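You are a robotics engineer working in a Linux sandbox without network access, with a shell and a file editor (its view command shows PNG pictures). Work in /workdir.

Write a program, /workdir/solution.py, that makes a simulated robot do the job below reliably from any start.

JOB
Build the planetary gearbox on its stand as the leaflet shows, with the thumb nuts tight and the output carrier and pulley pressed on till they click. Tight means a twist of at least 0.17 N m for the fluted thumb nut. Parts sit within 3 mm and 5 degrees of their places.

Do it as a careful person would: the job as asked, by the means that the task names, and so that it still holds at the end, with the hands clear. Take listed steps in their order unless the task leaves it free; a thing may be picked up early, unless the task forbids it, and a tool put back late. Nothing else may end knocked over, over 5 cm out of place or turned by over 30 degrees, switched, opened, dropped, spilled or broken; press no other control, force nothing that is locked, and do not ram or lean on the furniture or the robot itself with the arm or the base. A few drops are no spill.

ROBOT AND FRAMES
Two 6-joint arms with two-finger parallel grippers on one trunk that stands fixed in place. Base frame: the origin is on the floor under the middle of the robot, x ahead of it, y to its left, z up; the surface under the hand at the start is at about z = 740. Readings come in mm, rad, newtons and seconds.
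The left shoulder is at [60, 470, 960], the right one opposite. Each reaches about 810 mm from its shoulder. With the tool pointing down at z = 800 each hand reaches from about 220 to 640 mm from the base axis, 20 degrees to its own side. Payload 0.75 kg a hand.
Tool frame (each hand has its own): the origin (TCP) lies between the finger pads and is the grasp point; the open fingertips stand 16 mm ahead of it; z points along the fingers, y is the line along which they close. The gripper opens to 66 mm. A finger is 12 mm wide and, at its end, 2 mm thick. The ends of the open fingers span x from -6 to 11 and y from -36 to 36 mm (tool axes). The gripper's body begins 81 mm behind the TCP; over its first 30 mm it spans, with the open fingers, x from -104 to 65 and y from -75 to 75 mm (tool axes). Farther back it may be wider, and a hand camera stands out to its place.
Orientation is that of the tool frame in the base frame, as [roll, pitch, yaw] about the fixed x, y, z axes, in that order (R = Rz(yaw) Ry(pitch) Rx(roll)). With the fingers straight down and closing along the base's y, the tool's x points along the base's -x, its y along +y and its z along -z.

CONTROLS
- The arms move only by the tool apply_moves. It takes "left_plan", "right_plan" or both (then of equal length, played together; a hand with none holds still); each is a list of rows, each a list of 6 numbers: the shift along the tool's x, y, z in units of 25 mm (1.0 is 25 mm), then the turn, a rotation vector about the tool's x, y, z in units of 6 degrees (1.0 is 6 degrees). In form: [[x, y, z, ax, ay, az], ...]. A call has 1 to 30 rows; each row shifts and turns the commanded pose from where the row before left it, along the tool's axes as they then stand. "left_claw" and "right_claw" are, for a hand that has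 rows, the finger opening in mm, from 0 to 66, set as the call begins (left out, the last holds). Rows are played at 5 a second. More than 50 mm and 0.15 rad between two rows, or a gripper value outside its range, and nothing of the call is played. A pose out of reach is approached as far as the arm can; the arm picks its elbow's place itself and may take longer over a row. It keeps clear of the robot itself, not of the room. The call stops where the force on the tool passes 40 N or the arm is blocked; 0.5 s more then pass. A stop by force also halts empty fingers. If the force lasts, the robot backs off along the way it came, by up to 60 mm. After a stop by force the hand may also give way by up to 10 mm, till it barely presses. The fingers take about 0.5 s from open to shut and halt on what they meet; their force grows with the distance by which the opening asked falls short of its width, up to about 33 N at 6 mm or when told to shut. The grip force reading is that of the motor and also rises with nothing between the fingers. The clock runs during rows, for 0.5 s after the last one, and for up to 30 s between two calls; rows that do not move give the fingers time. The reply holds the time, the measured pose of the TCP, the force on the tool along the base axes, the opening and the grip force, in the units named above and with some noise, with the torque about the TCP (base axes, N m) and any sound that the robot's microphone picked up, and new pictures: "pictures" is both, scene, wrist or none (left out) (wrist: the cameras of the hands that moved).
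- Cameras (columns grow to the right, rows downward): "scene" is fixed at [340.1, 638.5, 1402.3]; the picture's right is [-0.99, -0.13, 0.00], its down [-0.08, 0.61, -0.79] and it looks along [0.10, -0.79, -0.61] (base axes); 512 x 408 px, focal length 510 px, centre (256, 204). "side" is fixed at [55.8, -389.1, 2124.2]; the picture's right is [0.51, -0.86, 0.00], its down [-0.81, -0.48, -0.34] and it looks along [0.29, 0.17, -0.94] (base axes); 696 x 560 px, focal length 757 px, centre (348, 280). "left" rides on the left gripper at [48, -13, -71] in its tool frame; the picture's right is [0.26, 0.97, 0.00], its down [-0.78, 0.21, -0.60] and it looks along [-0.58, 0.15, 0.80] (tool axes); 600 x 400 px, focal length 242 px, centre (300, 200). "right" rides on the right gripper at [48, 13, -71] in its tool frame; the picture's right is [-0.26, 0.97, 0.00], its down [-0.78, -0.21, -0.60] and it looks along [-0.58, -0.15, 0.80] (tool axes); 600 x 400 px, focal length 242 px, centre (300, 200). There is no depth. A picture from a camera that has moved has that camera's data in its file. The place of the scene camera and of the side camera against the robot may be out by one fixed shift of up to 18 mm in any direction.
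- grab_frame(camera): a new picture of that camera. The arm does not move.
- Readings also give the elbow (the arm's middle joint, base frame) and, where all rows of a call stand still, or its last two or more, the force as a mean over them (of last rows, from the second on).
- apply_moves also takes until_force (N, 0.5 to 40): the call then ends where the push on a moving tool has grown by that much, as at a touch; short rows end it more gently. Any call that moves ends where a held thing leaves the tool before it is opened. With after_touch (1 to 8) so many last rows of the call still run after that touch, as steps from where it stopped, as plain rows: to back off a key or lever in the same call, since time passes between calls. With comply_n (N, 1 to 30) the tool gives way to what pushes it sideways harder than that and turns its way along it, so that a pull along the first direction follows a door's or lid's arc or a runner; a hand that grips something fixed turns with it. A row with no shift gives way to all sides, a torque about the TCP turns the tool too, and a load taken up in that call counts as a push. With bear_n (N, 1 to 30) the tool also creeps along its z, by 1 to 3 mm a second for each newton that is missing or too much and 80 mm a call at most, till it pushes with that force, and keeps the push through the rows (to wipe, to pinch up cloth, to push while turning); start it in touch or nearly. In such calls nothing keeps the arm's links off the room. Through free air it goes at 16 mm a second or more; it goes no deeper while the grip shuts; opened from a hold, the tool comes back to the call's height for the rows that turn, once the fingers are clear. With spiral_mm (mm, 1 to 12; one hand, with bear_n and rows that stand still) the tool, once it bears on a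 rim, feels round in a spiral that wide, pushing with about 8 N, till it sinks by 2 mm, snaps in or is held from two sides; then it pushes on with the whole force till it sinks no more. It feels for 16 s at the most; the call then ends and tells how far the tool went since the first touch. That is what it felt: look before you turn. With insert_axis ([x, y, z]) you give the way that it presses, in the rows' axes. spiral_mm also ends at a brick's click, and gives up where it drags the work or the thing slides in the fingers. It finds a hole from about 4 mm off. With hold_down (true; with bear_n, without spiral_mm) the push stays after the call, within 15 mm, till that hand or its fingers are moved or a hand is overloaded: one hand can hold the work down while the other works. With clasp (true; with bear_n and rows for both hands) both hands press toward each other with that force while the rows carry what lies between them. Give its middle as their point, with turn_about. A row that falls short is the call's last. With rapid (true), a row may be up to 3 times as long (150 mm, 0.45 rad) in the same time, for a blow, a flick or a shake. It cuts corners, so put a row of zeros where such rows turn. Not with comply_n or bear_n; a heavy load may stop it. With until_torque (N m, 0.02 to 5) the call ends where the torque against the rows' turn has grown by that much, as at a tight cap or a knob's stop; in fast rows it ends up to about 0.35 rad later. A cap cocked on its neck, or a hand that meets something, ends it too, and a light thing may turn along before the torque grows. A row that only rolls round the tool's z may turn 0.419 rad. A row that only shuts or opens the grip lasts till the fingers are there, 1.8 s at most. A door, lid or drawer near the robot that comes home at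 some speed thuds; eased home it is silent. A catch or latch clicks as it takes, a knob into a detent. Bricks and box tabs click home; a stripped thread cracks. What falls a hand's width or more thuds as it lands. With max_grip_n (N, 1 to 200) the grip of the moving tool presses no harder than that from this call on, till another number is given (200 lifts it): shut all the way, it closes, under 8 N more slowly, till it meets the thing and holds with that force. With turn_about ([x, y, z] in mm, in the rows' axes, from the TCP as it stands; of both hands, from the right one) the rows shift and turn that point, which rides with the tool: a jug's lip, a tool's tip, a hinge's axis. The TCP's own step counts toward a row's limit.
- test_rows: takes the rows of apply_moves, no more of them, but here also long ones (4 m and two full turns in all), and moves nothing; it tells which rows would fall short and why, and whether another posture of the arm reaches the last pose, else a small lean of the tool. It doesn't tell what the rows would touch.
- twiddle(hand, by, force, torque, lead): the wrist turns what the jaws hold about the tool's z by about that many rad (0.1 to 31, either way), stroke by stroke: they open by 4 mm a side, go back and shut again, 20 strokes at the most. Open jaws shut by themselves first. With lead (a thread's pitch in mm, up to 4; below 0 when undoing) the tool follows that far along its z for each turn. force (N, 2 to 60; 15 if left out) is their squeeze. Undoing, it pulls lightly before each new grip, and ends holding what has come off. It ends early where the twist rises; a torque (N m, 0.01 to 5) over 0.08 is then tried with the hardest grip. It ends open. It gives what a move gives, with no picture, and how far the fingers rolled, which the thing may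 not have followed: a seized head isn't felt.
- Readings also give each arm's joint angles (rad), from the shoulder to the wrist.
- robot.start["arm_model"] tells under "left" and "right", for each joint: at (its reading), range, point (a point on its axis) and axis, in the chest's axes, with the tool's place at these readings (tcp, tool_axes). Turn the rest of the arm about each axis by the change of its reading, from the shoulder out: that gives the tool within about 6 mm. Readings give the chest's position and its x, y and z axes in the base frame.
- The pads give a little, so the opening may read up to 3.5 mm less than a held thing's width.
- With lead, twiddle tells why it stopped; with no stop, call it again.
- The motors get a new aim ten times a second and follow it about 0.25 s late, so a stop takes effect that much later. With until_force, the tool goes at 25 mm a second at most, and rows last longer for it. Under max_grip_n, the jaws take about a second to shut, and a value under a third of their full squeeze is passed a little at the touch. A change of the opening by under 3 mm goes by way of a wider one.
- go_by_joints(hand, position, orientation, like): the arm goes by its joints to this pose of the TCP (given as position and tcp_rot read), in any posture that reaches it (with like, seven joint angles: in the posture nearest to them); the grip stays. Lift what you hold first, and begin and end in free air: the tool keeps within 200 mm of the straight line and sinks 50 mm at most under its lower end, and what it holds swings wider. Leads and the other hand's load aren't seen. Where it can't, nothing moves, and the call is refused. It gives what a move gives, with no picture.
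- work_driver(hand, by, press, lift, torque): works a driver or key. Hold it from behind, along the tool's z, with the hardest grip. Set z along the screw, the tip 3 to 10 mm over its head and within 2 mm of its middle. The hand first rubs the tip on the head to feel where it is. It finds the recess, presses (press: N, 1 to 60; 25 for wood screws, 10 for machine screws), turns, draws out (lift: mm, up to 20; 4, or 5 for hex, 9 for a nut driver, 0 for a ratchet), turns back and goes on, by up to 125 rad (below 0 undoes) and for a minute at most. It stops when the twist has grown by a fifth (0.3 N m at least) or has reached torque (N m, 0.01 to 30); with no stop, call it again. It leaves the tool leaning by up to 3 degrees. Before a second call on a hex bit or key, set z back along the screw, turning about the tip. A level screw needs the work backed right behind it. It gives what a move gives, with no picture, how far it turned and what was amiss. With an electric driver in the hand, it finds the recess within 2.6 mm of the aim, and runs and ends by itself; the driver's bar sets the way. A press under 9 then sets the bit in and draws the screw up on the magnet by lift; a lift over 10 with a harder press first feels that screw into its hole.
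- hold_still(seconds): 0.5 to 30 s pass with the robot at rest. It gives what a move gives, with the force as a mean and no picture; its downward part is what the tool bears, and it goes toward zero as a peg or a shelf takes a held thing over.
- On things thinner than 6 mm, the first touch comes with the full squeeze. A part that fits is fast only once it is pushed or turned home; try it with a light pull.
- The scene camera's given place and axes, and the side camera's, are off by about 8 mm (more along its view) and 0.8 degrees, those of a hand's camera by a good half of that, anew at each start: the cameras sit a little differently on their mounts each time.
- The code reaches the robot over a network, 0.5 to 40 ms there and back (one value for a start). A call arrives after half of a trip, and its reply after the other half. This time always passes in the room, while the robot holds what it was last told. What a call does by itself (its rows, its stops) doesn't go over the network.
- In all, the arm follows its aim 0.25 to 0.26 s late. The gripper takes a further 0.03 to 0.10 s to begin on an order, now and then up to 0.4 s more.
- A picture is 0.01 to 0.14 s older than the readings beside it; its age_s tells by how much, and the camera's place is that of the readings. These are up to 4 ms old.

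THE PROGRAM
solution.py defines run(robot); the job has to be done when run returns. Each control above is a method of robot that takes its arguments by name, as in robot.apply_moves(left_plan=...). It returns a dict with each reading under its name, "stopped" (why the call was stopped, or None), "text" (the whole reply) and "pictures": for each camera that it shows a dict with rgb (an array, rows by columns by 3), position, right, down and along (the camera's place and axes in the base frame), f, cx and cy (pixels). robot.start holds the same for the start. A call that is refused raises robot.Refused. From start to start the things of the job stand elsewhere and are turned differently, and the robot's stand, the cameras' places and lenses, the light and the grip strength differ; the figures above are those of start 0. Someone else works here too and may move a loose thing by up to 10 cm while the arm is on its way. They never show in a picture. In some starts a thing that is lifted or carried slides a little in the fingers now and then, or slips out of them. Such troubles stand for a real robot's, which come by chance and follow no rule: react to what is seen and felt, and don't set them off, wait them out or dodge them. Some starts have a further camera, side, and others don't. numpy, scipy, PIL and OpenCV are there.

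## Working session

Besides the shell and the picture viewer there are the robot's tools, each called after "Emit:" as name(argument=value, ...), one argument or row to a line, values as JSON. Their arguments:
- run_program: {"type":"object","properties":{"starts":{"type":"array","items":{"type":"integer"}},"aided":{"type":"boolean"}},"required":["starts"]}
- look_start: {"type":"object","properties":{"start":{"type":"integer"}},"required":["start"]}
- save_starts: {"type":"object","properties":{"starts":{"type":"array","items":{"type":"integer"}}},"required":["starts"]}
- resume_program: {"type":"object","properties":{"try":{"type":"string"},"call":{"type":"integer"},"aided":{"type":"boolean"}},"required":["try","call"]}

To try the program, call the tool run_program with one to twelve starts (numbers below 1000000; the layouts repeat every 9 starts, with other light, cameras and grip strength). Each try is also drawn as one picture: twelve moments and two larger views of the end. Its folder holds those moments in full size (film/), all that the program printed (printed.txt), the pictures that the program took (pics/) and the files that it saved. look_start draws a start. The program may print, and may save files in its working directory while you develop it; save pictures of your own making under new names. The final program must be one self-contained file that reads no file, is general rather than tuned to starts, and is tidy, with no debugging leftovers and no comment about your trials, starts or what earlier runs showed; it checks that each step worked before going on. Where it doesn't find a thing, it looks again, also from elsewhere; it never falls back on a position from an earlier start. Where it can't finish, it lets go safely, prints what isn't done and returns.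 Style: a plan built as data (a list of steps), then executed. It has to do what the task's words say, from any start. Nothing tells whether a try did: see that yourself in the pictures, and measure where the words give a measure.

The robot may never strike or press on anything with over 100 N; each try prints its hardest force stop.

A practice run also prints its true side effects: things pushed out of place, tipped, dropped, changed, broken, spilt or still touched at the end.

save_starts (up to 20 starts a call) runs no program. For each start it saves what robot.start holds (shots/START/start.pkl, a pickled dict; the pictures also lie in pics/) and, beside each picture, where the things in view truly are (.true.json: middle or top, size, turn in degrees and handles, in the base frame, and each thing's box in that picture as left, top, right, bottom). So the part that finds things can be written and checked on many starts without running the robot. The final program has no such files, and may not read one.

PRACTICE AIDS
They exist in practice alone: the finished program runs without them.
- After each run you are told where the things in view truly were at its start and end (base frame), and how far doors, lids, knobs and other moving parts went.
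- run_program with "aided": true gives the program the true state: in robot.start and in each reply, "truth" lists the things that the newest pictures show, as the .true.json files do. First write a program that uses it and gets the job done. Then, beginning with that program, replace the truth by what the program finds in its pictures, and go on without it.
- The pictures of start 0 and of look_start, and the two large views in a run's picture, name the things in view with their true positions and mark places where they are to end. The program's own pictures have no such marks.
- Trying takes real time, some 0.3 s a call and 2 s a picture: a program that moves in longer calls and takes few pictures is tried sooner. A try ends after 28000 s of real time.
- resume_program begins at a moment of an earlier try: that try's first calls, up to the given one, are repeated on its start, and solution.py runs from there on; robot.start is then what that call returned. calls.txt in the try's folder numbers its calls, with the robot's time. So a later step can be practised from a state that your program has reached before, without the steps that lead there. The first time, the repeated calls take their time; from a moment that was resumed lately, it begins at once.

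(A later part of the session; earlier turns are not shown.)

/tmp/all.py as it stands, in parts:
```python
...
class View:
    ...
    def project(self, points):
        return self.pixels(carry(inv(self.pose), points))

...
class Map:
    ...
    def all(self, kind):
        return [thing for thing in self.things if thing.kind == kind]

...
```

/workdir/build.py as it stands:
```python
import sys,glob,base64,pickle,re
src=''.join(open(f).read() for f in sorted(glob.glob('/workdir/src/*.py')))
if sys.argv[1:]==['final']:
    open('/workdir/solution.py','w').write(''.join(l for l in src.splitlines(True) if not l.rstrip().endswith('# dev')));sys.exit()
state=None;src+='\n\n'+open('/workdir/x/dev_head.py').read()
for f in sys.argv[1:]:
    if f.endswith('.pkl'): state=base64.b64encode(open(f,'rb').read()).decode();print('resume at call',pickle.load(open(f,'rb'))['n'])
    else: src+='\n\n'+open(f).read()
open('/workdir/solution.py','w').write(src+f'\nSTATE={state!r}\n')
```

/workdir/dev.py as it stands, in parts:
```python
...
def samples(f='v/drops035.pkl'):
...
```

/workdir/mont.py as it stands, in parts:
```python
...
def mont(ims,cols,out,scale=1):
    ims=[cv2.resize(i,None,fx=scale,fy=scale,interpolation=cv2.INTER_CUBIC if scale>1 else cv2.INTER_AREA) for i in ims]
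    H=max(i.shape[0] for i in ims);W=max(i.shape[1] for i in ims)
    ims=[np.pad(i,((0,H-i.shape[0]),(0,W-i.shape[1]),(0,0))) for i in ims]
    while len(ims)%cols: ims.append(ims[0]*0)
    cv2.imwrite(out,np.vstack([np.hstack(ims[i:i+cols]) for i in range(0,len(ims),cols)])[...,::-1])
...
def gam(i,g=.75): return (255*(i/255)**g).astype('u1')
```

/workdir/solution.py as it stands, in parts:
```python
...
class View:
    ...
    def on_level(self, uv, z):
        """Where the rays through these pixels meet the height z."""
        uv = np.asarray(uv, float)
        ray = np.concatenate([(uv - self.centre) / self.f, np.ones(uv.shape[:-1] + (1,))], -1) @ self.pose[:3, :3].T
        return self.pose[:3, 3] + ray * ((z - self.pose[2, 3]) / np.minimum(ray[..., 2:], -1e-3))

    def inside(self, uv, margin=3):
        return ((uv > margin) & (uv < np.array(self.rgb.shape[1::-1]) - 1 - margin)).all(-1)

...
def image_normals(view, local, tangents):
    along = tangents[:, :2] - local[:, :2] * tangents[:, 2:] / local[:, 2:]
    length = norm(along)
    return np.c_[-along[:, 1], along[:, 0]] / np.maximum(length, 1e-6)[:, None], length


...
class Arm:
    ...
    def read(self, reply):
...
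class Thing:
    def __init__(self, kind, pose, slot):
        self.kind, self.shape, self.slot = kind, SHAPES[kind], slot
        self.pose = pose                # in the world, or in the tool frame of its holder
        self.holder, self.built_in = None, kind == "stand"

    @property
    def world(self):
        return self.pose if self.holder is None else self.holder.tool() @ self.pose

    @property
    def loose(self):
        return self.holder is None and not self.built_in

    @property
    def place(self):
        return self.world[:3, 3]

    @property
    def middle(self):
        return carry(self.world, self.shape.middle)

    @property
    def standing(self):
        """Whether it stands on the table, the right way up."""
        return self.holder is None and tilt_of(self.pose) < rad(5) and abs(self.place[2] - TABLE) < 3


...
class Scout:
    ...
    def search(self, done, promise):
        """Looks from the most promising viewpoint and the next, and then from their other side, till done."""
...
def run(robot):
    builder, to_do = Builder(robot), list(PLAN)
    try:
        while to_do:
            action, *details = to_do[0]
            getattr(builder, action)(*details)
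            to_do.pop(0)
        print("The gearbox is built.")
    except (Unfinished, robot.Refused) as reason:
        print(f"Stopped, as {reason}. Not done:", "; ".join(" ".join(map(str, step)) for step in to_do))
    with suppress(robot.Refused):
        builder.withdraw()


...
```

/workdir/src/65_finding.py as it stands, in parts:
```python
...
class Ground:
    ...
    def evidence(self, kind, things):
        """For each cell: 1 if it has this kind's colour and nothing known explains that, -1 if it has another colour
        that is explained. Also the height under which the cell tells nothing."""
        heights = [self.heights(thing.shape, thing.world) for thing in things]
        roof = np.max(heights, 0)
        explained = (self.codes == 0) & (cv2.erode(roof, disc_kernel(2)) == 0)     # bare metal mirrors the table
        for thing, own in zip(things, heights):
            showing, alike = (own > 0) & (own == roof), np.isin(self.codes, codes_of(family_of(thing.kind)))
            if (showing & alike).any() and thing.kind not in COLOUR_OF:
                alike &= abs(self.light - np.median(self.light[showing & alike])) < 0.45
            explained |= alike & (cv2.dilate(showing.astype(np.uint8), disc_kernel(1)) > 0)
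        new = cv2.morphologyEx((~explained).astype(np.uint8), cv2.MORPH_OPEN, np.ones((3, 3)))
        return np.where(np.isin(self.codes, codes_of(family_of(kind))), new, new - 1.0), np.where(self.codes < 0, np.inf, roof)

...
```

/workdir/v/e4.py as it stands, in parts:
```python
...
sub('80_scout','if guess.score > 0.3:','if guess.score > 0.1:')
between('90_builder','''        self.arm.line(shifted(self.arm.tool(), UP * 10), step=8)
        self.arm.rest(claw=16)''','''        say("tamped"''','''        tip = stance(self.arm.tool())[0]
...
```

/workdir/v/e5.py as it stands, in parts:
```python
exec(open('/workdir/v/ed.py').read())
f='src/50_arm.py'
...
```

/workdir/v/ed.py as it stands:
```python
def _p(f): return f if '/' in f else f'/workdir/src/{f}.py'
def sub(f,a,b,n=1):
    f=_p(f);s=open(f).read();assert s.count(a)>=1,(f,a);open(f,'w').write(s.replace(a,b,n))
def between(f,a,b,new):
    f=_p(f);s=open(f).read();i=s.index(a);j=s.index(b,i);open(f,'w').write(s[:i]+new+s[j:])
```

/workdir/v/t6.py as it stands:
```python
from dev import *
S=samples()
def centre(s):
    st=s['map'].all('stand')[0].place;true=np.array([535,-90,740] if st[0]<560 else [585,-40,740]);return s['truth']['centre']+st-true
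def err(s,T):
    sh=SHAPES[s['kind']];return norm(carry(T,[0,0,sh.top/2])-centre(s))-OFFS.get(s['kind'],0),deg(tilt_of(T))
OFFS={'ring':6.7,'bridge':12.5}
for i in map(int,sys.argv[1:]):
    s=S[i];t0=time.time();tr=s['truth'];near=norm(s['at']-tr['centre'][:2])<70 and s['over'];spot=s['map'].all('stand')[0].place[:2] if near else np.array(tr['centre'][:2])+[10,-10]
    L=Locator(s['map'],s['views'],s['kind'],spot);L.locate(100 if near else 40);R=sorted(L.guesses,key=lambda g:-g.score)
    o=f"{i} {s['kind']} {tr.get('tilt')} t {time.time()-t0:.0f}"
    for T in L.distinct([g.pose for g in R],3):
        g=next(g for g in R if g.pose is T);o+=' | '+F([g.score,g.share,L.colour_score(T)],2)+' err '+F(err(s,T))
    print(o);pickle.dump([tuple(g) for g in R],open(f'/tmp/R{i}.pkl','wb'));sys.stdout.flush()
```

```bash
cd /workdir && cat src/10_geometry.py src/40_gripper.py; sed -n '/^class Map/,$p' src/60_map.py
```

```text
from collections import namedtuple
from contextlib import suppress
from itertools import product

import cv2
import numpy as np
from scipy.ndimage import distance_transform_edt, gaussian_filter, map_coordinates, maximum_filter
from scipy.spatial import ConvexHull
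from scipy.spatial.transform import Rotation

UP = np.array([0.0, 0.0, 1.0])
TABLE = 740.0


# ---------------------------------------------------------------- frames

def rot_y(a):
    c, s = np.cos(a), np.sin(a)
    return np.array([[c, 0, s], [0, 1, 0], [-s, 0, c]])


def rot_z(a):
    c, s = np.cos(a), np.sin(a)
    return np.array([[c, -s, 0], [s, c, 0], [0, 0, 1]])


def frame(place=(0, 0, 0), axes=None):
    """A rigid pose as a 4 x 4 matrix."""
    T = np.eye(4)
    T[:3, 3] = place
    if axes is not None:
        T[:3, :3] = axes
    return T


def upright(x, y, z, yaw=0.0):
    return frame((x, y, z), rot_z(yaw))


def inv(T):
    return frame(-T[:3, :3].T @ T[:3, 3], T[:3, :3].T)


def carry(T, points):
    return np.asarray(points, float) @ T[:3, :3].T + T[:3, 3]


def from_twist(v):
    """The pose of a shift (mm) and a rotation vector (rad)."""
    return frame(v[:3], cv2.Rodrigues(np.array(v[3:], float))[0])


def to_twist(T):
    return np.r_[T[:3, 3], Rotation.from_matrix(T[:3, :3]).as_rotvec()]


def adjoint(T):
    """Takes a small twist from the frame T into the frame that T is given in."""
    R = T[:3, :3]
    return np.block([[R, np.cross(T[:3, 3], R.T).T], [np.zeros((3, 3)), R]])


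def shifted(T, by):
    return frame(T[:3, 3] + by, T[:3, :3])


def yaw_of(T):
    return np.arctan2(T[1, 0] - T[0, 1], T[0, 0] + T[1, 1])


def tilt_of(T):
    return np.arccos(np.clip(T[2, 2], -1, 1))


def levelled(T):
    return upright(*T[:3, 3], yaw_of(T))


def wrap(angle, period=2 * np.pi):
    return (angle + period / 2) % period - period / 2


def norm(v):
    return np.linalg.norm(v, axis=-1)


def unit(v):
    return v / np.maximum(norm(v), 1e-9)[..., None]


def turn_between(a, b):
    """The least rotation that takes one direction to another."""
    return cv2.Rodrigues(unit(np.cross(a, b)) * angle_between(a, b))[0]


def angle_between(a, b):
    return np.arccos(np.clip((a * b).sum(-1), -1, 1))


def turned_about(point, R):
    """The motion that turns about a point."""
    return frame(point - R @ point, R)


def variances(*spreads):
    return np.diag(np.square(spreads))


rad, deg = np.radians, np.degrees


# ---------------------------------------------------------------- the gripper, in its tool frame

TIP = np.array([0.5, 0.0, 16.4])       # the wedge-shaped fingers pinch with their end edges
OPEN, EMPTY = 66.0, 1.5                # the widest gap, and the least that shows something between the fingers
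FINGER_EDGES = np.array([[8.47, 0.04, 16.6, -0.74, -0.17, 16.33], [-3.04, 0.17, 13.55, -25.31, 6.34, -47.68],
                         [0.83, 2.03, -2.04, -18.25, 7.22, -55.25], [1.81, 2.04, -3.16, 9.89, 6.29, -44.03],
                         [7.73, 3.55, 14.73, 18.7, 26.34, -38.87]]).reshape(-1, 2, 3)
# Each block is two level rectangles: x from, x to, y from, y to, z.
FINGER_BLOCKS = [((-2, 8.5, 0, 2.6, 16.4), (-22, 19, 5.6, 26, -38)), ((-22, 27, 5.6, 27, -38), (-30, 27, 8, 27, -81))]
BODY_BLOCKS = [((-25, 25, -75, 75, -81), (-25, 25, -75, 75, -111)), ((25, 65, -28, 28, -66), (25, 65, -28, 28, -95)),
               ((-104, -62, -24, 24, -101), (-116, -25, -24, 24, -127)), ((-35, 35, -35, 35, -111), (-35, 35, -35, 35, -230))]


def block_skin(block, spacing):
    """Points all over a block's surface."""
    front, back = np.array(block, float)
    spans = np.maximum(front[[1, 3]] - front[[0, 2]], back[[1, 3]] - back[[0, 2]])
    counts = [int(s / spacing) + 2 for s in (*spans, front[4] - back[4])]
    a, b, c = np.meshgrid(*(np.linspace(0, 1, n) for n in counts), indexing="ij")
    skin = (a % 1 == 0) | (b % 1 == 0) | (c % 1 == 0)
    a, b, box = a[skin], b[skin], front + c[skin][:, None] * (back - front)
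    return np.c_[box[:, 0] + a * (box[:, 1] - box[:, 0]), box[:, 2] + b * (box[:, 3] - box[:, 2]), box[:, 4]]


FINGER_SKIN = np.vstack([block_skin(FINGER_BLOCKS[0], 3.0), block_skin(FINGER_BLOCKS[1], 6.0)])
BODY_SKIN = np.vstack([block_skin(block, 8.0) for block in BODY_BLOCKS])
FINGER_FACES = [np.unique(ConvexHull(block_skin(block, 1000)).equations.round(4), axis=0) for block in FINGER_BLOCKS]


def both_fingers(points, gap):
    one = points + [0, gap / 2, 0]
    return np.vstack([one, one * [1, -1, 1]])


def gripper_skin(gap):
    return np.vstack([both_fingers(FINGER_SKIN, gap), BODY_SKIN])


def corners_of(points):
    return points[ConvexHull(points.round(1)).vertices]


OUTLINE = corners_of(gripper_skin(OPEN))


def berth(skin):
    """How much room to leave under these points of the gripper, as the hand may lean a little otherwise than planned."""
    return np.minimum(0.06 * norm(skin[:, ::2] - TIP[::2]), 7)


def fingers_hide(points, eye, gap, margin=0.8):
    """Which points the fingers hide from the eye, all in the tool frame."""
    hidden = np.zeros(len(points), bool)
    for side in (1, -1):
        p, e = (np.asarray(v) * [1, side, 1] - [0, gap / 2, 0] for v in (points, eye))
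        for faces in FINGER_FACES:
            closing = (p - e) @ faces[:, :3].T
            t = (margin - faces[:, 3] - faces[:, :3] @ e) / (closing + 1e-9)
            hidden |= np.where(closing < 0, t, 0).max(1) < np.minimum(np.where(closing < 0, 1, t).min(1), 1)
    return hidden


def finger_edges(gap):
    counts = (8, 40, 30, 20, 36)
    points = np.vstack([a + (b - a) * np.linspace(0.08, 0.9, n)[:, None] for (a, b), n in zip(FINGER_EDGES, counts)])
    along = FINGER_EDGES[:, 1] - FINGER_EDGES[:, 0]
    return both_fingers(points, gap), both_fingers(np.repeat(along / norm(along)[:, None], counts, 0), 0)


def find_mount(view):
    """The camera's true pose in the tool frame, from where it sees the fingers, and the share of edges found."""
    given = inv(view.arm.nominal(view.q)) @ view.pose
    points, tangents = finger_edges(view.gap)
    local = carry(inv(given), points[::2])
    normals, _ = image_normals(view, local, tangents[::2] @ given[:3, :3])
    maps = np.stack([cv2.GaussianBlur(m, (0, 0), 2.0) for m in view.strength()])
    shifts = np.mgrid[-12:12.1:1, -12:12.1:1, -21:21.1:1.5].reshape(3, -1).T
    uv = view.pixels(local - shifts[:, None])
    u, v = np.moveaxis(np.clip(np.round(uv).astype(int), 0, np.array(maps.shape[:0:-1]) - 1), -1, 0)
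    view.pose = given @ frame(shifts[(maps[direction_of(normals), v, u] * view.inside(uv)).mean(1).argmax()])
    seen = view.inside(view.project(points), 6)
    fit = Fit([(view, points[seen], tangents[seen])], view.pose, variances(4, 4, 6, 0.007, 0.007, 0.007))
    return view.pose @ inv(from_twist(fit.twist)), fit.share


def leaning(tip, heading, lean):
    """The tool pose with its TIP at this point, the fingers level with each other and pointing down and toward
    the heading. The camera is then uppermost and, at a lean of 36 degrees, looks straight down."""
    axes = rot_z(heading) @ rot_y(-lean) @ np.diag([1.0, -1.0, -1.0])
    return frame(np.asarray(tip, float) - axes @ TIP, axes)


def stance(T):
    """The tip, heading and lean of a tool pose."""
    heading = np.arctan2(T[0, 1], -T[1, 1])
    return carry(T, TIP), heading, np.arctan2(T[0, 2] * np.cos(heading) + T[1, 2] * np.sin(heading), -T[2, 2])
class Map:
    def __init__(self, arms):
        size = len(Arm.SPREAD)
        self.arms, self.things, self.jitter = arms, [], np.zeros(6)
        self.slots = {arm.side: slice(6 + k * size, 6 + (k + 1) * size) for k, arm in enumerate(arms)}
        self.cov = variances(*np.ones(6), *np.tile(Arm.SPREAD, len(arms)))

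    def all(self, kind):
        return [thing for thing in self.things if thing.kind == kind]

    def add(self, kind, pose, cov):
        size = len(self.cov)
        self.cov = np.pad(self.cov, (0, 6))
        self.things.append(Thing(kind, pose, slice(size, size + 6)))
        self.loosen(self.things[-1].slot, cov)
        return self.things[-1]

    def loosen(self, slot, cov):
        self.cov[slot], self.cov[:, slot] = 0, 0
        self.cov[slot, slot] = cov

    def put(self, thing, pose, cov, holder=None):
        thing.pose, thing.holder = pose, holder
        self.loosen(thing.slot, cov)

    def doubt_everything(self):
        """Keeps the estimates as first guesses only, so that pictures can be weighed anew."""
        for slot in self.slots.values():
            self.loosen(slot, variances(*Arm.SPREAD))
        for thing in self.things:
            self.loosen(thing.slot, NEW_FOUND)

    def shake(self, thing, cov):
        self.cov[thing.slot, thing.slot] += cov

    def camera(self, view, errors=None):
        return view.arm.tool(view.q, errors) @ from_twist(self.jitter) @ view.arm.eye(errors)

    def begin(self, view):
        """Turns to a new picture."""
        self.jitter = np.zeros(6)
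        self.loosen(slice(0, 6), PICTURE_NOISE)
        view.pose, errors = self.camera(view), view.arm.errors
        view.slopes = np.zeros((6, self.slots[self.arms[-1].side].stop))
        view.slopes[:, :6] = adjoint(inv(view.arm.eye()))
        view.slopes[:, self.slots[view.arm.side]] = np.stack(
            [to_twist(inv(view.pose) @ self.camera(view, errors + d)) for d in 1e-5 * np.eye(len(errors))], 1) / 1e-5

    def pose_in(self, view, thing):
        return view.pose @ inv(view.arm.eye()) @ thing.pose if thing.holder is view.arm else thing.world

    def in_the_way(self, view, T, shape, but=None):
        """The things that may hide some of a shape at T."""
        eye, found = view.pose[:3, 3], []
        ray = T[:3, 3] - eye
        for other in self.things:
            pose = self.pose_in(view, other)
            middle = carry(pose, [0, 0, other.shape.top / 2]) - eye
            nearest = ray * np.clip(middle @ ray / (ray @ ray), 0, 1)
            if other is not but and norm(middle - nearest) < shape.radius + other.shape.radius + other.shape.top / 2:
                found.append((other.shape, pose))
        return found

    def in_view(self, view, thing):
        local = carry(inv(view.pose) @ self.pose_in(view, thing), [0, 0, thing.shape.top / 2])
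        return 20 < local[2] < 330 and view.inside(view.pixels(local), -0.5 * view.f * thing.shape.radius / local[2])

    def doubt(self, view, T):
        """How unsure the camera's pose is, as a covariance of motions in the frame T."""
        H = adjoint(inv(T) @ view.pose) @ view.slopes
        return H @ self.cov[:H.shape[1], :H.shape[1]] @ H.T

    def has_shifted(self, view, thing, wide):
        """Whether the thing fits the picture better at some way from where it was. If so, it is put there."""
        self.begin(view)
        T = self.pose_in(view, thing)
        cov = self.cov[thing.slot, thing.slot] + fit_noise(view, thing.shape, T)
        others = self.in_the_way(view, T, thing.shape, thing)
        stayed = match(view, thing.shape, T, cov, others, farthest=3)
        if stayed is not None and stayed.share > 0.9 * view.arm.usual_share and stayed.surprise < 3:
            return False
        spread = np.sqrt(np.diag(wide))
        guesses = yaw_guesses(thing.shape, 2 * spread[5]) + [way * spread * np.eye(6)[k] for k in (3, 4) for way in (-1.3, 1.3)]
        if thing.holder is not None and (stayed is None or stayed.share < GOOD_SHARE * view.arm.usual_share):
            swings = [turned_about(TIP, rot_y(angle)) for angle in rad(np.arange(-90, 91, 10))]
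            guesses += [to_twist(inv(thing.pose) @ swing @ thing.pose) for swing in swings]
        moved = match(view, thing.shape, T, wide, others, guesses)
        say("shifted?", stayed and F([stayed.share, stayed.surprise], 2), moved and F(moved.share, 2) + " " + F(moved.twist[:3]) + " " + F(deg(moved.twist[3:])))  # dev
        to_beat = 0 if stayed is None else stayed.share * (1.2 if stayed.surprise < 3 else 1)
        if moved is None or moved.share < max(GOOD_SHARE * view.arm.usual_share, to_beat):
            return False
        self.put(thing, thing.pose @ from_twist(moved.twist), wide / 9, thing.holder)
        return True

    def sight(self, view, thing, near=False):
        """Looks for the thing where it is expected, and learns from it. Returns the Fit, with .good set."""
        T = self.pose_in(view, thing)
        H = np.zeros((6, len(self.cov)))
        H[:, :view.slopes.shape[1]] = -adjoint(inv(T) @ view.pose) @ view.slopes
        if thing.holder is view.arm:
            H[:, :self.slots[view.arm.side].stop - 6] = 0
        H[:, thing.slot] = np.eye(6)
        S = H @ self.cov @ H.T + fit_noise(view, thing.shape, T)
        guesses = yaw_guesses(thing.shape, 0 if near else 2 * np.sqrt(S[5, 5]))
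        fit = match(view, thing.shape, T, S, self.in_the_way(view, T, thing.shape, thing), guesses, 4 if near else 45)
        if fit is None:
            return None
        fit.good = fit.share > GOOD_SHARE * view.arm.usual_share and fit.count > 20 and fit.surprise < 6
        if fit.good:
            view.arm.usual_share += 0.03 * (fit.share - view.arm.usual_share)
            gain = self.cov @ H.T @ np.linalg.inv(S)
            self.cov = self.cov - gain @ (S - np.linalg.inv(np.linalg.inv(S) + fit.information)) @ gain.T
            self.cov = (self.cov + self.cov.T) / 2
            change = gain @ fit.twist
            self.jitter = self.jitter + change[:6]
            for arm in self.arms:
                arm.errors = arm.errors + change[self.slots[arm.side]]
            for other in self.things:
                other.pose = other.pose @ from_twist(change[other.slot])
            view.pose = self.camera(view)
        return fit
```

```bash
cd /workdir && pkill -f t6.py; export OMP_NUM_THREADS=1 OPENBLAS_NUM_THREADS=1; (timeout 560 ./py v/t6.py 9 11 12 13 14 16 1 4 > /tmp/reg1.txt 2>&1 & timeout 560 ./py v/t6.py 17 18 19 20 22 15 7 10 > /tmp/reg2.txt 2>&1; wait); cat /tmp/reg1.txt /tmp/reg2.txt | cut -c1-95
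```

```text
9 nut 53 t 43 | 0.47 0.46 0.48 err 75.5 61.0 | 0.47 0.44 0.50 err 75.5 61.3 | 0.46 0.45 0.48 er
11 nut 0 t 49 | 0.85 0.75 0.45 err 0.6 1.0 | 0.61 0.58 0.51 err 3.7 179.4 | 0.61 0.57 0.52 err 
12 collar 90 t 14 | 0.82 0.66 0.35 err 1.5 90.0 | 0.77 0.67 0.42 err 1.4 94.3 | 0.67 0.61 0.36 
13 bearing 0 t 29 | 0.94 0.74 0.32 err 0.2 0.1 | 0.73 0.71 0.00 err 1.0 165.5 | 0.54 0.65 -0.29
14 pulley 55 t 18 | 0.64 0.67 0.00 err 1.5 54.9 | 0.47 0.54 -0.08 err 4.0 113.5 | 0.42 0.44 -0.
16 pulley 0 t 19 | 0.73 0.53 0.63 err 0.3 0.0 | 0.63 0.47 0.70 err 4.6 169.6 | 0.59 0.43 0.66 e
1 ring 0 t 29 | 0.93 0.70 0.64 err 0.2 0.2 | 0.71 0.57 0.48 err 0.2 0.1 | 0.71 0.56 0.49 err 0.
4 planet 31 t 21 | 0.65 0.54 0.38 err 0.7 30.1 | 0.55 0.46 0.36 err 1.2 33.1 | 0.53 0.44 0.37 e
17 bearing 180 t 23 | 0.70 0.58 0.09 err 1.3 0.1 | 0.61 0.57 -0.05 err 1.5 169.3 | 0.56 0.46 0.
18 collar 90 t 15 | 0.68 0.64 0.13 err 1.0 89.9 | 0.65 0.65 0.17 err 1.2 93.0 | 0.23 0.37 -0.21
19 nut 41 t 28 | 0.67 0.62 0.22 err 2.0 44.0 | 0.45 0.42 0.28 err 3.3 134.8 | 0.39 0.38 0.18 er
20 motor 0 t 23 | 0.77 0.57 0.67 err 0.3 0.6 | 0.48 0.32 0.68 err 10.0 24.6 | 0.47 0.35 0.67 er
22 carrier 4 t 44 | 1.09 0.73 0.66 err 0.7 3.7 | 0.78 0.68 0.55 err 26.0 175.8 | 0.64 0.43 0.69
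15 nut 180 t 22 | 0.46 0.51 0.30 err 10.4 90.0 | 0.42 0.52 0.30 err 7.9 158.8 | 0.41 0.50 0.33 
7 planet 110 t 25 | 0.67 0.57 0.36 err 0.4 108.9 | 0.56 0.49 0.34 err 0.5 107.0 | 0.55 0.50 0.3
10 bridge 180 t 21 | 0.95 0.70 0.60 err -1.0 180.0 | 0.95 0.70 0.60 err -1.0 180.0 | 0.95 0.70 
```

```bash
cd /workdir && export OMP_NUM_THREADS=1 OPENBLAS_NUM_THREADS=1; cp src/65_finding.py /tmp/65.new; sed -i 's/ & (cv2.erode(roof, disc_kernel(2)) == 0)//' src/65_finding.py; timeout 300 ./py v/t6.py 9 15 | cut -c1-140; cp /tmp/65.new src/65_finding.py; ./py - <<'E'
from dev import *
S=samples();ims=[]
for i in (9,15):
    s=S[i];st=s['map'].all('stand')[0].place;c=s['truth']['centre']+st-np.array([535,-90,740] if st[0]<560 else [585,-40,740]);print(s['truth']['centre'],len(s['views']))
    for v in s['views'][:6]:
        u=v.project(c[None])[0].astype(int);u=np.clip(u,40,[560,360]);ims.append(cv2.resize(gam(v.rgb[u[1]-40:u[1]+40,u[0]-40:u[0]+40]),(220,220),interpolation=2))
mont(ims,6,'v/a.png',1)
E
```

```text
9 nut 53 t 40 | 0.47 0.46 0.48 err 75.5 61.0 | 0.47 0.44 0.50 err 75.5 61.3 | 0.46 0.45 0.48 err 75.2 59.3
15 nut 180 t 17 | 0.46 0.51 0.30 err 10.4 90.0 | 0.42 0.52 0.30 err 7.9 158.8 | 0.41 0.50 0.33 err 6.0 156.4
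[606.0, -22.0, 813.0] 6
[523.0, -305.0, 747.0] 6
```

View /workdir/v/a.png

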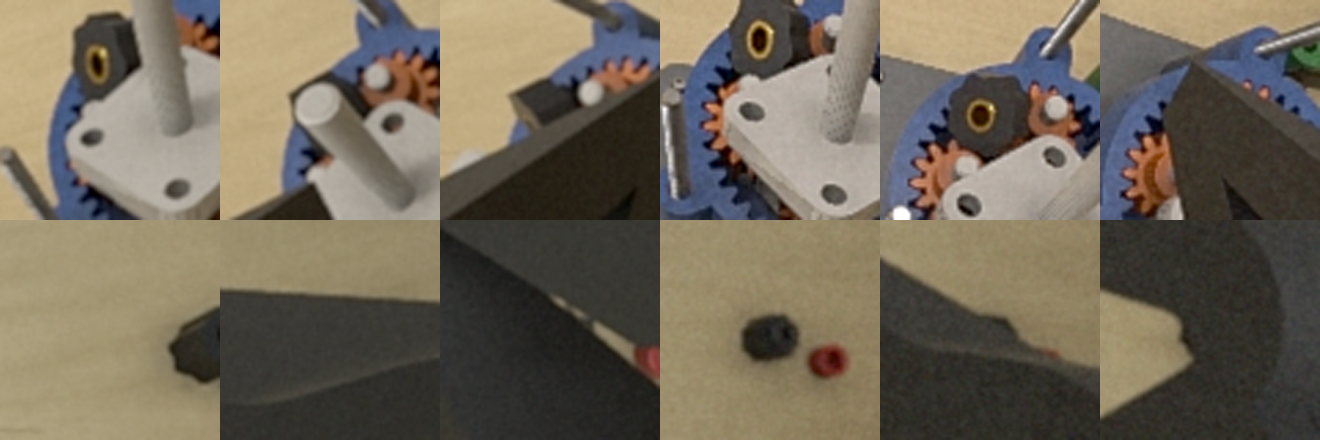

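```bash
cd /workdir && cat src/20_shapes.py; sed -n 110,160p src/65_finding.py; sed -n '1,/^class Thing/p' src/60_map.py
```

```text
# ---------------------------------------------------------------- shapes
# An outline is a function of x, y that is negative inside; a part is a stack of extruded outlines.

def disc(r, x0=0.0, y0=0.0):
    return lambda x, y: np.hypot(x - x0, y - y0) - r


def plate(half_x, half_y, corner=0.0, x0=0.0):
    def outline(x, y):
        a, b = abs(x - x0) - half_x + corner, abs(y) - half_y + corner
        return np.hypot(np.maximum(a, 0), np.maximum(b, 0)) + np.minimum(np.maximum(a, b), 0) - corner
    return outline


def turned(outline, angle):
    c, s = np.cos(angle), np.sin(angle)
    return lambda x, y: outline(c * x + s * y, c * y - s * x)


def join(*outlines):
    return lambda x, y: np.min([o(x, y) for o in outlines], 0)


def both(*outlines):
    return lambda x, y: np.max([o(x, y) for o in outlines], 0)


def cut(outline, *holes):
    return lambda x, y: np.maximum(outline(x, y), -join(*holes)(x, y))


def around(count, outline):
    """So many copies of an outline that lies about the x axis."""
    def copies(x, y):
        a, r = wrap(np.arctan2(y, x), 2 * np.pi / count), np.hypot(x, y)
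        return outline(r * np.cos(a), r * np.sin(a))
    return copies


def toothed(count, radii, half_widths):
    """A gear with a tooth on the x axis, from the tooth's half width at some radii."""
    def tooth(x, y):
        return np.maximum(abs(y) - np.interp(x, radii, half_widths), x - radii[-1])
    return join(disc(radii[0]), around(count, tooth))


class Shape:
    """A solid with the edges that a camera can see on it."""
    CELL = 0.2

    def __init__(self, layers, marks=(), size=30.0, turns=0, spacing=1.0):
        self.layers, self.turns, self.spacing, self.size = layers, turns, spacing, size
        self.period = 2 * np.pi / turns if turns else 0.0
        self.top = max(z1 for _, z1, _ in layers)
        axis = np.arange(-size, size + self.CELL, self.CELL)
        x, y = np.meshgrid(axis, axis, indexing="ij")
        heights = np.arange(-1, self.top + 1, self.CELL / 2) + self.CELL / 4
        self.plan, self.storeys = np.zeros(x.shape, np.uint16), np.zeros(len(heights), np.uint16)
        self.walls, rims, relief, underside = [], [], np.zeros(x.shape), np.full(x.shape, np.inf)
        for k, (z0, z1, outline) in enumerate(layers):
            inside = outline(x, y) < 0
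            self.plan[inside] |= 1 << k
            relief[inside], underside[inside] = np.maximum(relief[inside], z1), np.minimum(underside[inside], z0)
            self.storeys[(heights > z0) & (heights < z1)] |= 1 << k
            for points, normals in self.loops(outline, inside):
                self.walls.append((z0, z1, points, normals))
                rims += [self.rim(points, normals, z, True) for z in (z0, z1)]
        for z, outline in marks:
            rims += [self.rim(p, n, z, False) for p, n in self.loops(outline, outline(x, y) < 0)]
        self.rims = np.vstack(rims)
        self.relief, below = (np.stack([x, y, z], -1)[::3, ::3][relief[::3, ::3] > 0] for z in (relief, underside))
        sides = [np.c_[p, np.full(len(p), z)] for z0, z1, p, _ in self.walls for z in np.arange(z0, z1, 1.0)]
        self.cloud = np.vstack([self.relief, below, *sides])
        self.hull = self.cloud[ConvexHull(self.cloud.round(1)).vertices]
        volumes = [((self.plan >> k & 1).sum() * (z1 - z0), (z0 + z1) / 2) for k, (z0, z1, _) in enumerate(layers)]
        self.middle = UP * sum(volume * z for volume, z in volumes) / sum(volume for volume, _ in volumes)
        self.radius = max(norm(points).max() for _, _, points, _ in self.walls)
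        self.reversible = len(layers) == 1

    def loops(self, outline, inside):
        """The outline's closed curves as points with outward normals."""
        for contour in cv2.findContours(inside.astype(np.uint8), cv2.RETR_LIST, cv2.CHAIN_APPROX_NONE)[0]:
            step = max(1, min(int(self.spacing / self.CELL), len(contour) // 20))
            p = contour[::step, 0, ::-1] * self.CELL - self.size
            for _ in range(3):
                g = np.stack([outline(*(p + d).T) - outline(*(p - d).T) for d in 0.02 * np.eye(2)], 1) / 0.04
                p = p - g * (outline(*p.T) / np.maximum(norm(g) ** 2, 0.3))[:, None]
            yield p, g / np.maximum(norm(g), 1e-6)[:, None]

    def rim(self, points, normals, z, creases_only):
        """Rows of point, tangent and the direction into free air, along a level edge."""
        P, N = np.c_[points, np.full(len(points), z)], np.c_[normals, np.zeros(len(points))]
        sides = np.stack([a * N + b * UP for a in (-1, 1) for b in (-1, 1)])
        free = ~self.solid(P + 0.3 * sides)
        out = (sides * free[..., None]).sum(0)
        keep = (free.sum(0) % 2 == 1) if creases_only else norm(out) > 0
        return np.c_[P, np.cross(UP, N), out / np.maximum(norm(out), 1e-6)[:, None]][keep]

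    def solid(self, p):
        i = np.clip(((p[..., :2] + self.size) / self.CELL + 0.5).astype(np.int32), 0, len(self.plan) - 1)
        k = np.clip(((p[..., 2] + 1) * (2 / self.CELL)).astype(np.int32), 0, len(self.storeys) - 1)
        return (self.plan[i[..., 0], i[..., 1]] & self.storeys[k]) > 0

    def depth(self, down):
        """How far the shape reaches below its middle, with this direction (or these) of its own frame downward."""
        return (down @ (self.hull - self.middle).T).max(-1)

    def topple(self, down):
        """The direction that ends up downward, when the shape is let go on a flat table."""
        for step in np.geomspace(0.04, 0.002, 150):
            foot = self.hull[(down @ self.hull.T).argmax(-1)] - self.middle
            lever = foot - down * (foot * down).sum(-1, keepdims=True)
            down = unit(down - step * unit(lever))
        return down

    def rested(self, T):
        """The pose in which the shape comes to rest on the table, from T."""
        down = self.topple(-T[2, :3])
        R = T[:3, :3] @ turn_between(down, -T[2, :3])
        return self.face_up(frame(np.r_[carry(T, self.middle)[:2], TABLE + self.depth(down)] - R @ self.middle, R))

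    def face_up(self, T):
        """Of two poses that look alike, the one that is nearer to upright."""
        return T @ frame(self.top * UP, rot_y(np.pi)) if self.reversible and T[2, 2] < 0 else T

    def heights(self, T):
        """Of the shape's lowest and highest point, at T."""
        z = carry(T, self.hull)[:, 2]
        return z.min(), z.max()

    def edges(self, eye):
        """The level edges, and the upright ones that bound the walls as seen from the eye."""
        rows = [self.rims]
        for z0, z1, p, n in self.walls:
            facing = ((eye[:2] - p) * n).sum(1)
            heights = np.arange(z0 + 0.6, z1 - 0.3, self.spacing)
            for i in np.flatnonzero(facing * np.roll(facing, 1) < 0):
                j = i - 1
                w = facing[j] / (facing[j] - facing[i])
                at, out = p[j] + w * (p[i] - p[j]), n[j] + w * (n[i] - n[j])
                if n[i] @ n[j] < 0.85:
                    ends = np.array([n[i], n[j]])
                    if abs(np.linalg.det(ends)) > 0.3:
                        at = np.linalg.solve(ends, [n[i] @ p[i], n[j] @ p[j]])
                edge = np.tile(np.r_[at, 0, UP, out / max(norm(out), 1e-6), 0], (len(heights), 1))
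                edge[:, 2] = heights
                rows.append(edge)
        return np.vstack(rows)

    def hides(self, points, eye):
        """Which of the points (in this shape's frame) the solid hides from the eye."""
        ray = eye - points
        length = norm(ray)
        ray = ray / length[:, None] + 1e-9
        r = self.radius + 0.5
        a, b = (np.array([-r, -r, 0]) - points) / ray, (np.array([r, r, self.top]) - points) / ray
        enter, leave = np.maximum(np.minimum(a, b).max(1), 0), np.minimum(np.maximum(a, b).min(1), length)
        hidden, near = np.zeros(len(points), bool), np.flatnonzero(leave > enter)
        if len(near):
            steps = np.linspace(0, 1, int(min((leave - enter)[near].max() / 0.8, 90)) + 3, dtype=np.float32) ** 1.3
            t = (enter[near, None] + (leave - enter)[near, None] * steps).astype(np.float32)
            along = points[near, None].astype(np.float32) + ray[near, None].astype(np.float32) * t[..., None]
            hidden[near] = self.solid(along).any(1)
        return hidden
        found = []
        for family in FAMILIES:
            mask = cv2.morphologyEx(filled(np.isin(self.codes, codes_of(family)) & ~known), cv2.MORPH_OPEN, disc_kernel(2))
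            count, labels, stats, _ = cv2.connectedComponentsWithStats(mask)
            found += [(stats[k, 4], family, labels == k) for k in range(1, count) if 60 < stats[k, 4] < 22000]
        return [blob[1:] for blob in sorted(found, key=lambda blob: -blob[0])]

    def may_be(self, shape, blob):
        return 0.4 < blob.sum() * self.STEP ** 2 / (0.36 * len(shape.relief)) < 4.5

    def overlap(self, blob, cover):
        cover = cover & (self.codes >= 0)
        return (blob & cover).sum() / max((blob | cover).sum(), 1)

    def lay(self, shape, blob, stance_):
        """The shape's pose, in this stance and at each of some yaws, that centres its cover on the blob."""
        middle = self.points(np.argwhere(blob).mean(0))
        yaws = np.arange(0, shape.period - 0.01, min(rad(15), shape.period / 3)) if shape.period else [0.0]
        for yaw in yaws:
            T = upright(*middle, yaw) @ stance_
            for _ in range(2):
                cells = np.argwhere(self.cover(shape, T))
                if len(cells):
                    T = shifted(T, 0.9 * (middle - self.points(cells.mean(0))))
            yield self.overlap(blob, self.cover(shape, T)), T


def recognise(world, view, ground, blob, kinds):
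    """The kind and pose of the part that fills a blob, or None."""
    best_score, best = 0, None
    grown = [cv2.dilate(blob.astype(np.uint8), disc_kernel(r)) > 0 for r in (4, 10)]
    around_it = ground.codes[grown[1] & ~grown[0]]
    if (around_it == 0).sum() < 0.35 * (around_it >= 0).sum():
        return None
    for kind in kinds:
        shape, (names, least) = SHAPES[kind], TELLTALES.get(kind, ((), 0))
        if np.isin(ground.codes[blob], codes_of(names)).mean() < least:
            continue
        if not ground.may_be(shape, blob):
            continue
        for overlap, T in sorted(ground.lay(shape, blob, np.eye(4)), key=lambda laid: -laid[0])[:4]:
            if overlap < 0.45:
                break
            doubt = variances(3, 3, 0.05, 0.001, 0.001, 0.12) + world.doubt(view, T)
            fit = match(view, shape, T, doubt, world.in_the_way(view, T, shape), yaw_guesses(shape, 0.12), 8)
            if fit is not None and fit.share > 0.78 * view.arm.usual_share and fit.count > 25:
                overlap = ground.overlap(blob, ground.cover(shape, fit.pose))
                if overlap > 0.55 and fit.share + 0.5 * overlap > best_score:
                    best_score, best = fit.share + 0.5 * overlap, (kind, upright(*fit.pose[:2, 3], TABLE, yaw_of(fit.pose)))
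    return best


# ---------------------------------------------------------------- the map: one Kalman filter over both arms and all things

SHAPES = make_shapes()
PICTURE_NOISE = variances(0.3, 0.3, 0.3, 0.0015, 0.0015, 0.0015)
NEW_FOUND = variances(60, 60, 0.05, 0.001, 0.001, 0.5)
GOOD_SHARE = 0.62                       # of a camera's usual share


def fit_noise(view, shape, T):
    """How far a fit may be out for all its edges. Bright parts look a little larger, and so nearer, than they are."""
    depth = np.r_[carry(inv(T), view.pose[:3, 3]) * 0.3 / shape.radius, 0, 0, 0]
    return variances(0.08, 0.08, 0.15, 0.003, 0.003, 0.002) + np.outer(depth, depth)


class Thing:
```

```bash
cd /workdir && cat src/30_vision.py
```

```text
# ---------------------------------------------------------------- fitting shapes to pictures

class View:
    """One picture from a hand's camera. Its pose (camera to world) is our latest belief."""

    def __init__(self, arm):
        picture = arm.reply["pictures"][arm.side]
        self.arm, self.q, self.gap = arm, arm.q, arm.gap
        self.rgb, self.f = picture["rgb"], picture["f"]
        self.centre = np.array([picture["cx"], picture["cy"]]) - 0.5
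        axes = np.array([picture["right"], picture["down"], picture["along"]], float).T
        self.pose = frame(picture["position"], Rotation.from_matrix(axes).as_matrix())
        level = max(np.percentile(self.rgb[::4, ::4].max(2), 75), 40)
        self.tone = cv2.GaussianBlur(np.sqrt((self.rgb.astype(np.float32) + 6) / np.float32(level)), (0, 0), 0.6)
        self._strength = None

    def clear(self, points):
        """Which points (world) are in the picture and not behind a finger."""
        local = carry(inv(self.pose), points)
        keep, eye = self.inside(self.pixels(local)) & (local[:, 2] > 15), self.arm.eye()
        keep[keep] = ~fingers_hide(carry(eye, local[keep]), eye[:3, 3], self.gap)
        return keep

    def pixels(self, in_camera):
        return self.f * in_camera[..., :2] / np.maximum(in_camera[..., 2:], 1.0) + self.centre

    def project(self, points):
        return self.pixels(carry(inv(self.pose), points))

    def on_level(self, uv, z):
        """Where the rays through these pixels meet the height z."""
        uv = np.asarray(uv, float)
        ray = np.concatenate([(uv - self.centre) / self.f, np.ones(uv.shape[:-1] + (1,))], -1) @ self.pose[:3, :3].T
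        return self.pose[:3, 3] + ray * ((z - self.pose[2, 3]) / np.minimum(ray[..., 2:], -1e-3))

    def inside(self, uv, margin=3):
        return ((uv > margin) & (uv < np.array(self.rgb.shape[1::-1]) - 1 - margin)).all(-1)

    def sample(self, image, uv):
        return cv2.remap(image, uv.astype(np.float32), None, cv2.INTER_LINEAR, borderMode=cv2.BORDER_REPLICATE)

    def strength(self):
        """How much of an edge there is at each pixel, for each of eight directions of its normal."""
        if self._strength is None:
            gx, gy = (cv2.Sobel(self.tone, cv2.CV_32F, *d) / 8 for d in ((1, 0), (0, 1)))
            xx, yy, xy = (gx * gx).sum(2), (gy * gy).sum(2), (gx * gy).sum(2)
            size, angle = np.sqrt(xx + yy), np.arctan2(2 * xy, xx - yy) / 2
            size = size * size / (size * size + 0.03 ** 2)
            maps = [size * np.cos(angle - np.float32(k * np.pi / 8)) ** 8 for k in range(8)]
            self._strength = np.stack([cv2.GaussianBlur(m, (0, 0), 1.2) - cv2.blur(m, (15, 15)) for m in maps])
        return self._strength


def visible_edges(view, shape, T, others=(), limit=700):
    """Points and tangents (world) of the edges in sight on a shape at T. others: the (shape, pose) in the way."""
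    eye = view.pose[:3, 3]
    e = shape.edges(carry(inv(T), eye))
    e = e[::int(len(e) / (2.5 * limit)) + 1]
    rows = np.c_[carry(T, e[:, :3]), e[:, 3:6] @ T[:3, :3].T, e[:, 6:] @ T[:3, :3].T]
    rows = rows[view.clear(rows[:, :3])]
    for solid, pose in [(shape, T), *others]:
        back = inv(pose)
        rows = rows[~solid.hides(carry(back, rows[:, :3] + 0.4 * rows[:, 6:]), carry(back, eye))]
    return rows[:, :3], rows[:, 3:6]


def image_normals(view, local, tangents):
    along = tangents[:, :2] - local[:, :2] * tangents[:, 2:] / local[:, 2:]
    length = norm(along)
    return np.c_[-along[:, 1], along[:, 0]] / np.maximum(length, 1e-6)[:, None], length


def direction_of(normals):
    return np.round(np.arctan2(normals[:, 1], normals[:, 0]) / (np.pi / 8)).astype(int) % 8


def best_shift(view, points, tangents, reach):
    """The shift in pixels that lays these edges best onto the picture's, and how well."""
    if len(points) < 12:
        return np.zeros(2), -1.0
    step = len(points) // 260 + 1
    back = inv(view.pose)
    local = carry(back, points[::step])
    normals, _ = image_normals(view, local, tangents[::step] @ back[:3, :3].T)
    kind = direction_of(normals)
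    maps = view.strength()
    total = np.zeros((2 * reach + 1, 2 * reach + 1), np.float32)
    height, width = maps.shape[1:]
    for k, (u, v) in zip(kind, np.round(view.pixels(local)).astype(int)):
        u0, u1, v0, v1 = max(u - reach, 0), min(u + reach + 1, width), max(v - reach, 0), min(v + reach + 1, height)
        if u1 > u0 and v1 > v0:
            total[v0 - v + reach:v1 - v + reach, u0 - u + reach:u1 - u + reach] += maps[k, v0:v1, u0:u1]
    v, u = np.unravel_index(total.argmax(), total.shape)
    return np.array([u - reach, v - reach], float), float(total.max() / len(kind))


class EdgeSearch:
    """The picture's edges that lie across model edges, within some pixels of them."""

    def __init__(self, view, local, tangents, reach):
        self.view, self.origin = view, view.pixels(local)
        self.normals, length = image_normals(view, local, tangents)
        self.weight = np.minimum(length, 1.0)
        offsets = np.arange(-reach - 1, reach + 1.01, 0.5)
        line = self.origin[:, None] + self.normals[:, None] * offsets[:, None]
        side = self.normals[:, None, ::-1] * [1, -1]
        profile = sum(view.sample(view.tone, line + s * side) for s in (-1, 0, 1)) / 3
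        slope = norm(profile[:, 2:] - profile[:, :-2])
        before, here, after = slope[:, :-2], slope[:, 1:-1], slope[:, 2:]
        self.offsets = offsets[2:-2] + 0.25 * np.clip((before - after) / np.minimum(before - 2 * here + after, -1e-6), -1, 1)
        self.strength = ((here > before) & (here >= after)) * here ** 2 / (here ** 2 + 0.035 ** 2)

    def pull(self, local, blur):
        """For each point: the pixels to its edge, the trust in it, and pixels per mm of its motion."""
        now = ((self.view.pixels(local) - self.origin) * self.normals).sum(1)
        gap = self.offsets - now[:, None]
        w = self.strength * np.exp(-0.5 * (gap / blur) ** 2)
        total = w.sum(1)
        slope = np.c_[self.normals, -(self.normals * local[:, :2]).sum(1) / local[:, 2]] * self.view.f / local[:, 2:]
        return (w * gap).sum(1) / (total + 1e-9), self.weight * total / (total + 0.25), slope


class Fit:
    """Lays edges onto those of one or more pictures by a small rigid motion, given in the pivot's frame with a prior
    covariance. sights: a view with its edge points and tangents (world), for each picture.
    Holds that motion, its information matrix, and the count and share of edge points that met an edge."""

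    def __init__(self, sights, pivot, prior, start=np.zeros(6), blurs=(2.5, 1.8, 1.2, 0.9, 0.7)):
        back, motion, stiffness = inv(pivot), from_twist(start), np.linalg.inv(prior)
        sights = [(view, inv(view.pose) @ pivot, carry(back, p), t @ back[:3, :3].T) for view, p, t in sights]
        for round_, blur in enumerate(blurs):
            if round_ % 2 == 0:
                searches = [EdgeSearch(view, carry(T @ motion, p), t @ (T @ motion)[:3, :3].T, int(2.5 * blur + 1.5))
                            for view, T, p, t in sights]
            for _ in range(3):
                pulls = []
                for search, (_, to_camera, points, _) in zip(searches, sights):
                    moved = carry(motion, points)
                    gap, trust, slope = search.pull(carry(to_camera, moved), blur)
                    slope = slope @ to_camera[:3, :3]
                    pulls.append((gap, trust, np.c_[slope, np.cross(moved - motion[:3, 3], slope)]))
                gap, trust, J = map(np.concatenate, zip(*pulls))
                w = trust * 0.5 / blur ** 2
                self.information = J.T @ (J * w[:, None])
                step = np.linalg.solve(self.information + stiffness, J.T @ (w * gap) - stiffness @ to_twist(motion))
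                motion = frame(motion[:3, 3] + step[:3], from_twist(step)[:3, :3] @ motion[:3, :3])
        self.twist, self.pose = to_twist(motion), pivot @ motion
        self.count = float((trust * (abs(gap) < 0.8)).sum())
        self.share = self.count / sum(search.weight.sum() for search in searches)
        self.surprise = float(np.sqrt(self.twist @ stiffness @ self.twist))


def yaw_guesses(shape, farthest):
    """Turns about the shape's axis up to this angle, so close together that no tooth is taken for its neighbour."""
    step = min(0.13, 3 / shape.radius)
    count = int(min(farthest, shape.period / 2) / step)
    return [np.r_[np.zeros(5), step * k] for k in range(-count, count + 1)]


def match(view, shape, T, prior, others=(), guesses=(np.zeros(6),), farthest=45):
    """The best Fit of a shape expected at T, from some first guesses of its motion. None where it is out of sight."""
    middle = np.array([0, 0, shape.top / 2])
    image = lambda twist: view.project(carry(T @ from_twist(twist), middle))
    G = np.stack([image(d) - image(-d) for d in 0.001 * np.eye(6)], 1) / 0.002
    spread = G @ prior @ G.T + np.eye(2)
    reach = int(max(3 * np.sqrt(np.linalg.eigvalsh(spread)[1]), 3))
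    gain, starts = prior @ G.T @ np.linalg.inv(spread), []
    for guess in guesses:
        shift, score = best_shift(view, *visible_edges(view, shape, T @ from_twist(guess), others, 260), min(reach, farthest))
        starts.append((score, guess + gain @ shift))
    fits = []
    for _, start in sorted(starts, key=lambda s: -s[0])[:2 + len(starts) // 8]:
        for blurs in ((3.5, 2.5, 1.8, 1.2),) * (reach > 8) + ((1.8, 1.2, 0.9, 0.7),):
            back = T @ inv(T @ from_twist(start))
            points, tangents = visible_edges(view, shape, T @ from_twist(start), others)
            if len(points) < 25:
                break
            fit = Fit([(view, carry(back, points), tangents @ back[:3, :3].T)], T, prior, start, blurs)
            start = fit.twist
        else:
            fits.append(fit)
    return max(fits, key=lambda fit: fit.share, default=None)


def agreement(views, shape, T):
    """The mean share of its edges that some pictures show of a shape at T."""
    fits = [match(view, shape, T, variances(1, 1, 1, 0.005, 0.005, 0.01), farthest=3) for view in views]
    return np.mean([fit.share if fit else 0 for fit in fits])
```

```bash
cd /workdir && python3 - <<'E'
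exec(open('/workdir/v/ed.py').read())
between('30_vision',"    def on_level(","    def inside(","")
sub('90_builder',"""    except (Unfinished, robot.Refused) as reason:
        print(f"Stopped, as {reason}. Not done:",""","""    except Exception as reason:
        print(f"Stopped: {reason}. Not done:",""")
sub('90_builder',"with suppress(robot.Refused):","with suppress(Mishap, robot.Refused):")
E
cat > v/lint.py <<'E'
import ast,re,collections,builtins
s=open('/workdir/solution.py').read();t=ast.parse(s)
words=collections.Counter(re.findall(r'[A-Za-z_]\w*',re.sub(r'""".*?"""|#[^\n]*','',s,flags=re.S)))
print('once:',[w for w,c in words.items() if c==1 and re.search(rf'(def|class) {w}\b|(^|self\.|, ){w}(,[\w, .]*)? = |import.* {w}\b',s,re.M)])
defined={n.id for n in ast.walk(t) if isinstance(n,ast.Name) and isinstance(n.ctx,ast.Store)}|{n.name for n in ast.walk(t) if isinstance(n,(ast.FunctionDef,ast.ClassDef,ast.ExceptHandler))}|{a.arg for a in ast.walk(t) if isinstance(a,ast.arg)}|{(a.asname or a.name) for n in ast.walk(t) if isinstance(n,(ast.Import,ast.ImportFrom)) for a in n.names}
print('undefined:',{n.id for n in ast.walk(t) if isinstance(n,ast.Name)}-defined-set(dir(builtins)))
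for f in ast.walk(t):
    if isinstance(f,ast.FunctionDef):
        st={n.id for n in ast.walk(f) if isinstance(n,ast.Name) and isinstance(n.ctx,ast.Store)}|{a.arg for a in f.args.args};ld={n.id for n in ast.walk(f) if isinstance(n,ast.Name) and isinstance(n.ctx,ast.Load)}
        if st-ld-{'_','self'}: print('unused in',f.name,st-ld-{'_','self'})
print('lines',s.count('\n'),'long',[(i+1,len(l)) for i,l in enumerate(s.split('\n')) if len(l)>132])
E
./py build.py final && python3 v/lint.py; grep -n "\.middle" solution.py | grep -v "shape.middle\|self.middle" | head
```

```text
once: ['numpy', 'deg']
undefined: set()
unused in image_normals {'view'}
lines 2427 long [(1104, 133), (1287, 135), (1324, 145), (1434, 135), (1446, 138), (1801, 140)]
```

```bash
cd /workdir && python3 - <<'E'
exec(open('/workdir/v/ed.py').read())
sub('10_geometry',"rad, deg = np.radians, np.degrees","rad = np.radians\ndeg = np.degrees  # dev")
sub('30_vision',"def image_normals(view, local","def image_normals(local")
sub('30_vision',"image_normals(view, local","image_normals(local",5)
sub('40_gripper',"image_normals(view, local","image_normals(local",5)
between('60_map',"""    @property
    def middle(self):""","""    @property
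    def standing""","")
E
./py build.py final; for n in $(awk 'length>130{print NR}' solution.py); do sed -n ${n}p solution.py; done; wc -l solution.py; cat src/* | wc -l; grep -c "# dev" src/*
```

```text
        self.read(self.robot.go_by_joints(hand=self.side, position=T[:3, 3].tolist(), like=np.insert(q * self.signs, 2, 0).tolist(),
        seen = view.clear(coarse.reshape(-1, 3)).reshape(coarse.shape[:2]) & (norm(coarse - self.eye) < 1.65 * (self.eye[2] - TABLE))
        xy = self.eye[:2] + (points[..., :2] - self.eye[:2]) * (self.eye[2] - TABLE) / np.maximum(self.eye[2] - points[..., 2:], 10)
            tried = middles + 0.7 * steps[0], Rotation.from_rotvec(steps[1] * (not self.small) / self.shape.radius).as_matrix() @ turns
        stable = norm(carry(rest, self.shape.middle) - fit.pose[:3, 3]) < 3 and angle_between(rest[2, :3], self.shape.face_up(T)[2, :3]) < rad(9)
            guesses += self.best_of([P for T in self.distinct([guess.pose for guess in guesses], 2) for P in self.variants(T)], 15)
    """The ways in which a kind of part can be held, each with a score, for either side of the wrist, for setting it on its seat so."""
                    puts = np.where([[arm.wrist_side(T) == side for side in (0, 1)] for T in homes], (puts + worst)[:, None] / 2, -np.inf)
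            close = self.tour(carry(guess.pose, shape.cloud[::len(shape.cloud) // 40]), np.minimum(top + np.array([22, 50, 85]), CRUISE), 3)
2423 solution.py
2456
src/10_geometry.py:1
src/20_shapes.py:0
src/25_parts.py:0
src/30_vision.py:0
src/40_gripper.py:0
src/50_arm.py:3
src/60_map.py:1
src/65_finding.py:0
src/67_locating.py:1
src/70_planner.py:0
src/80_scout.py:7
src/90_builder.py:20
```

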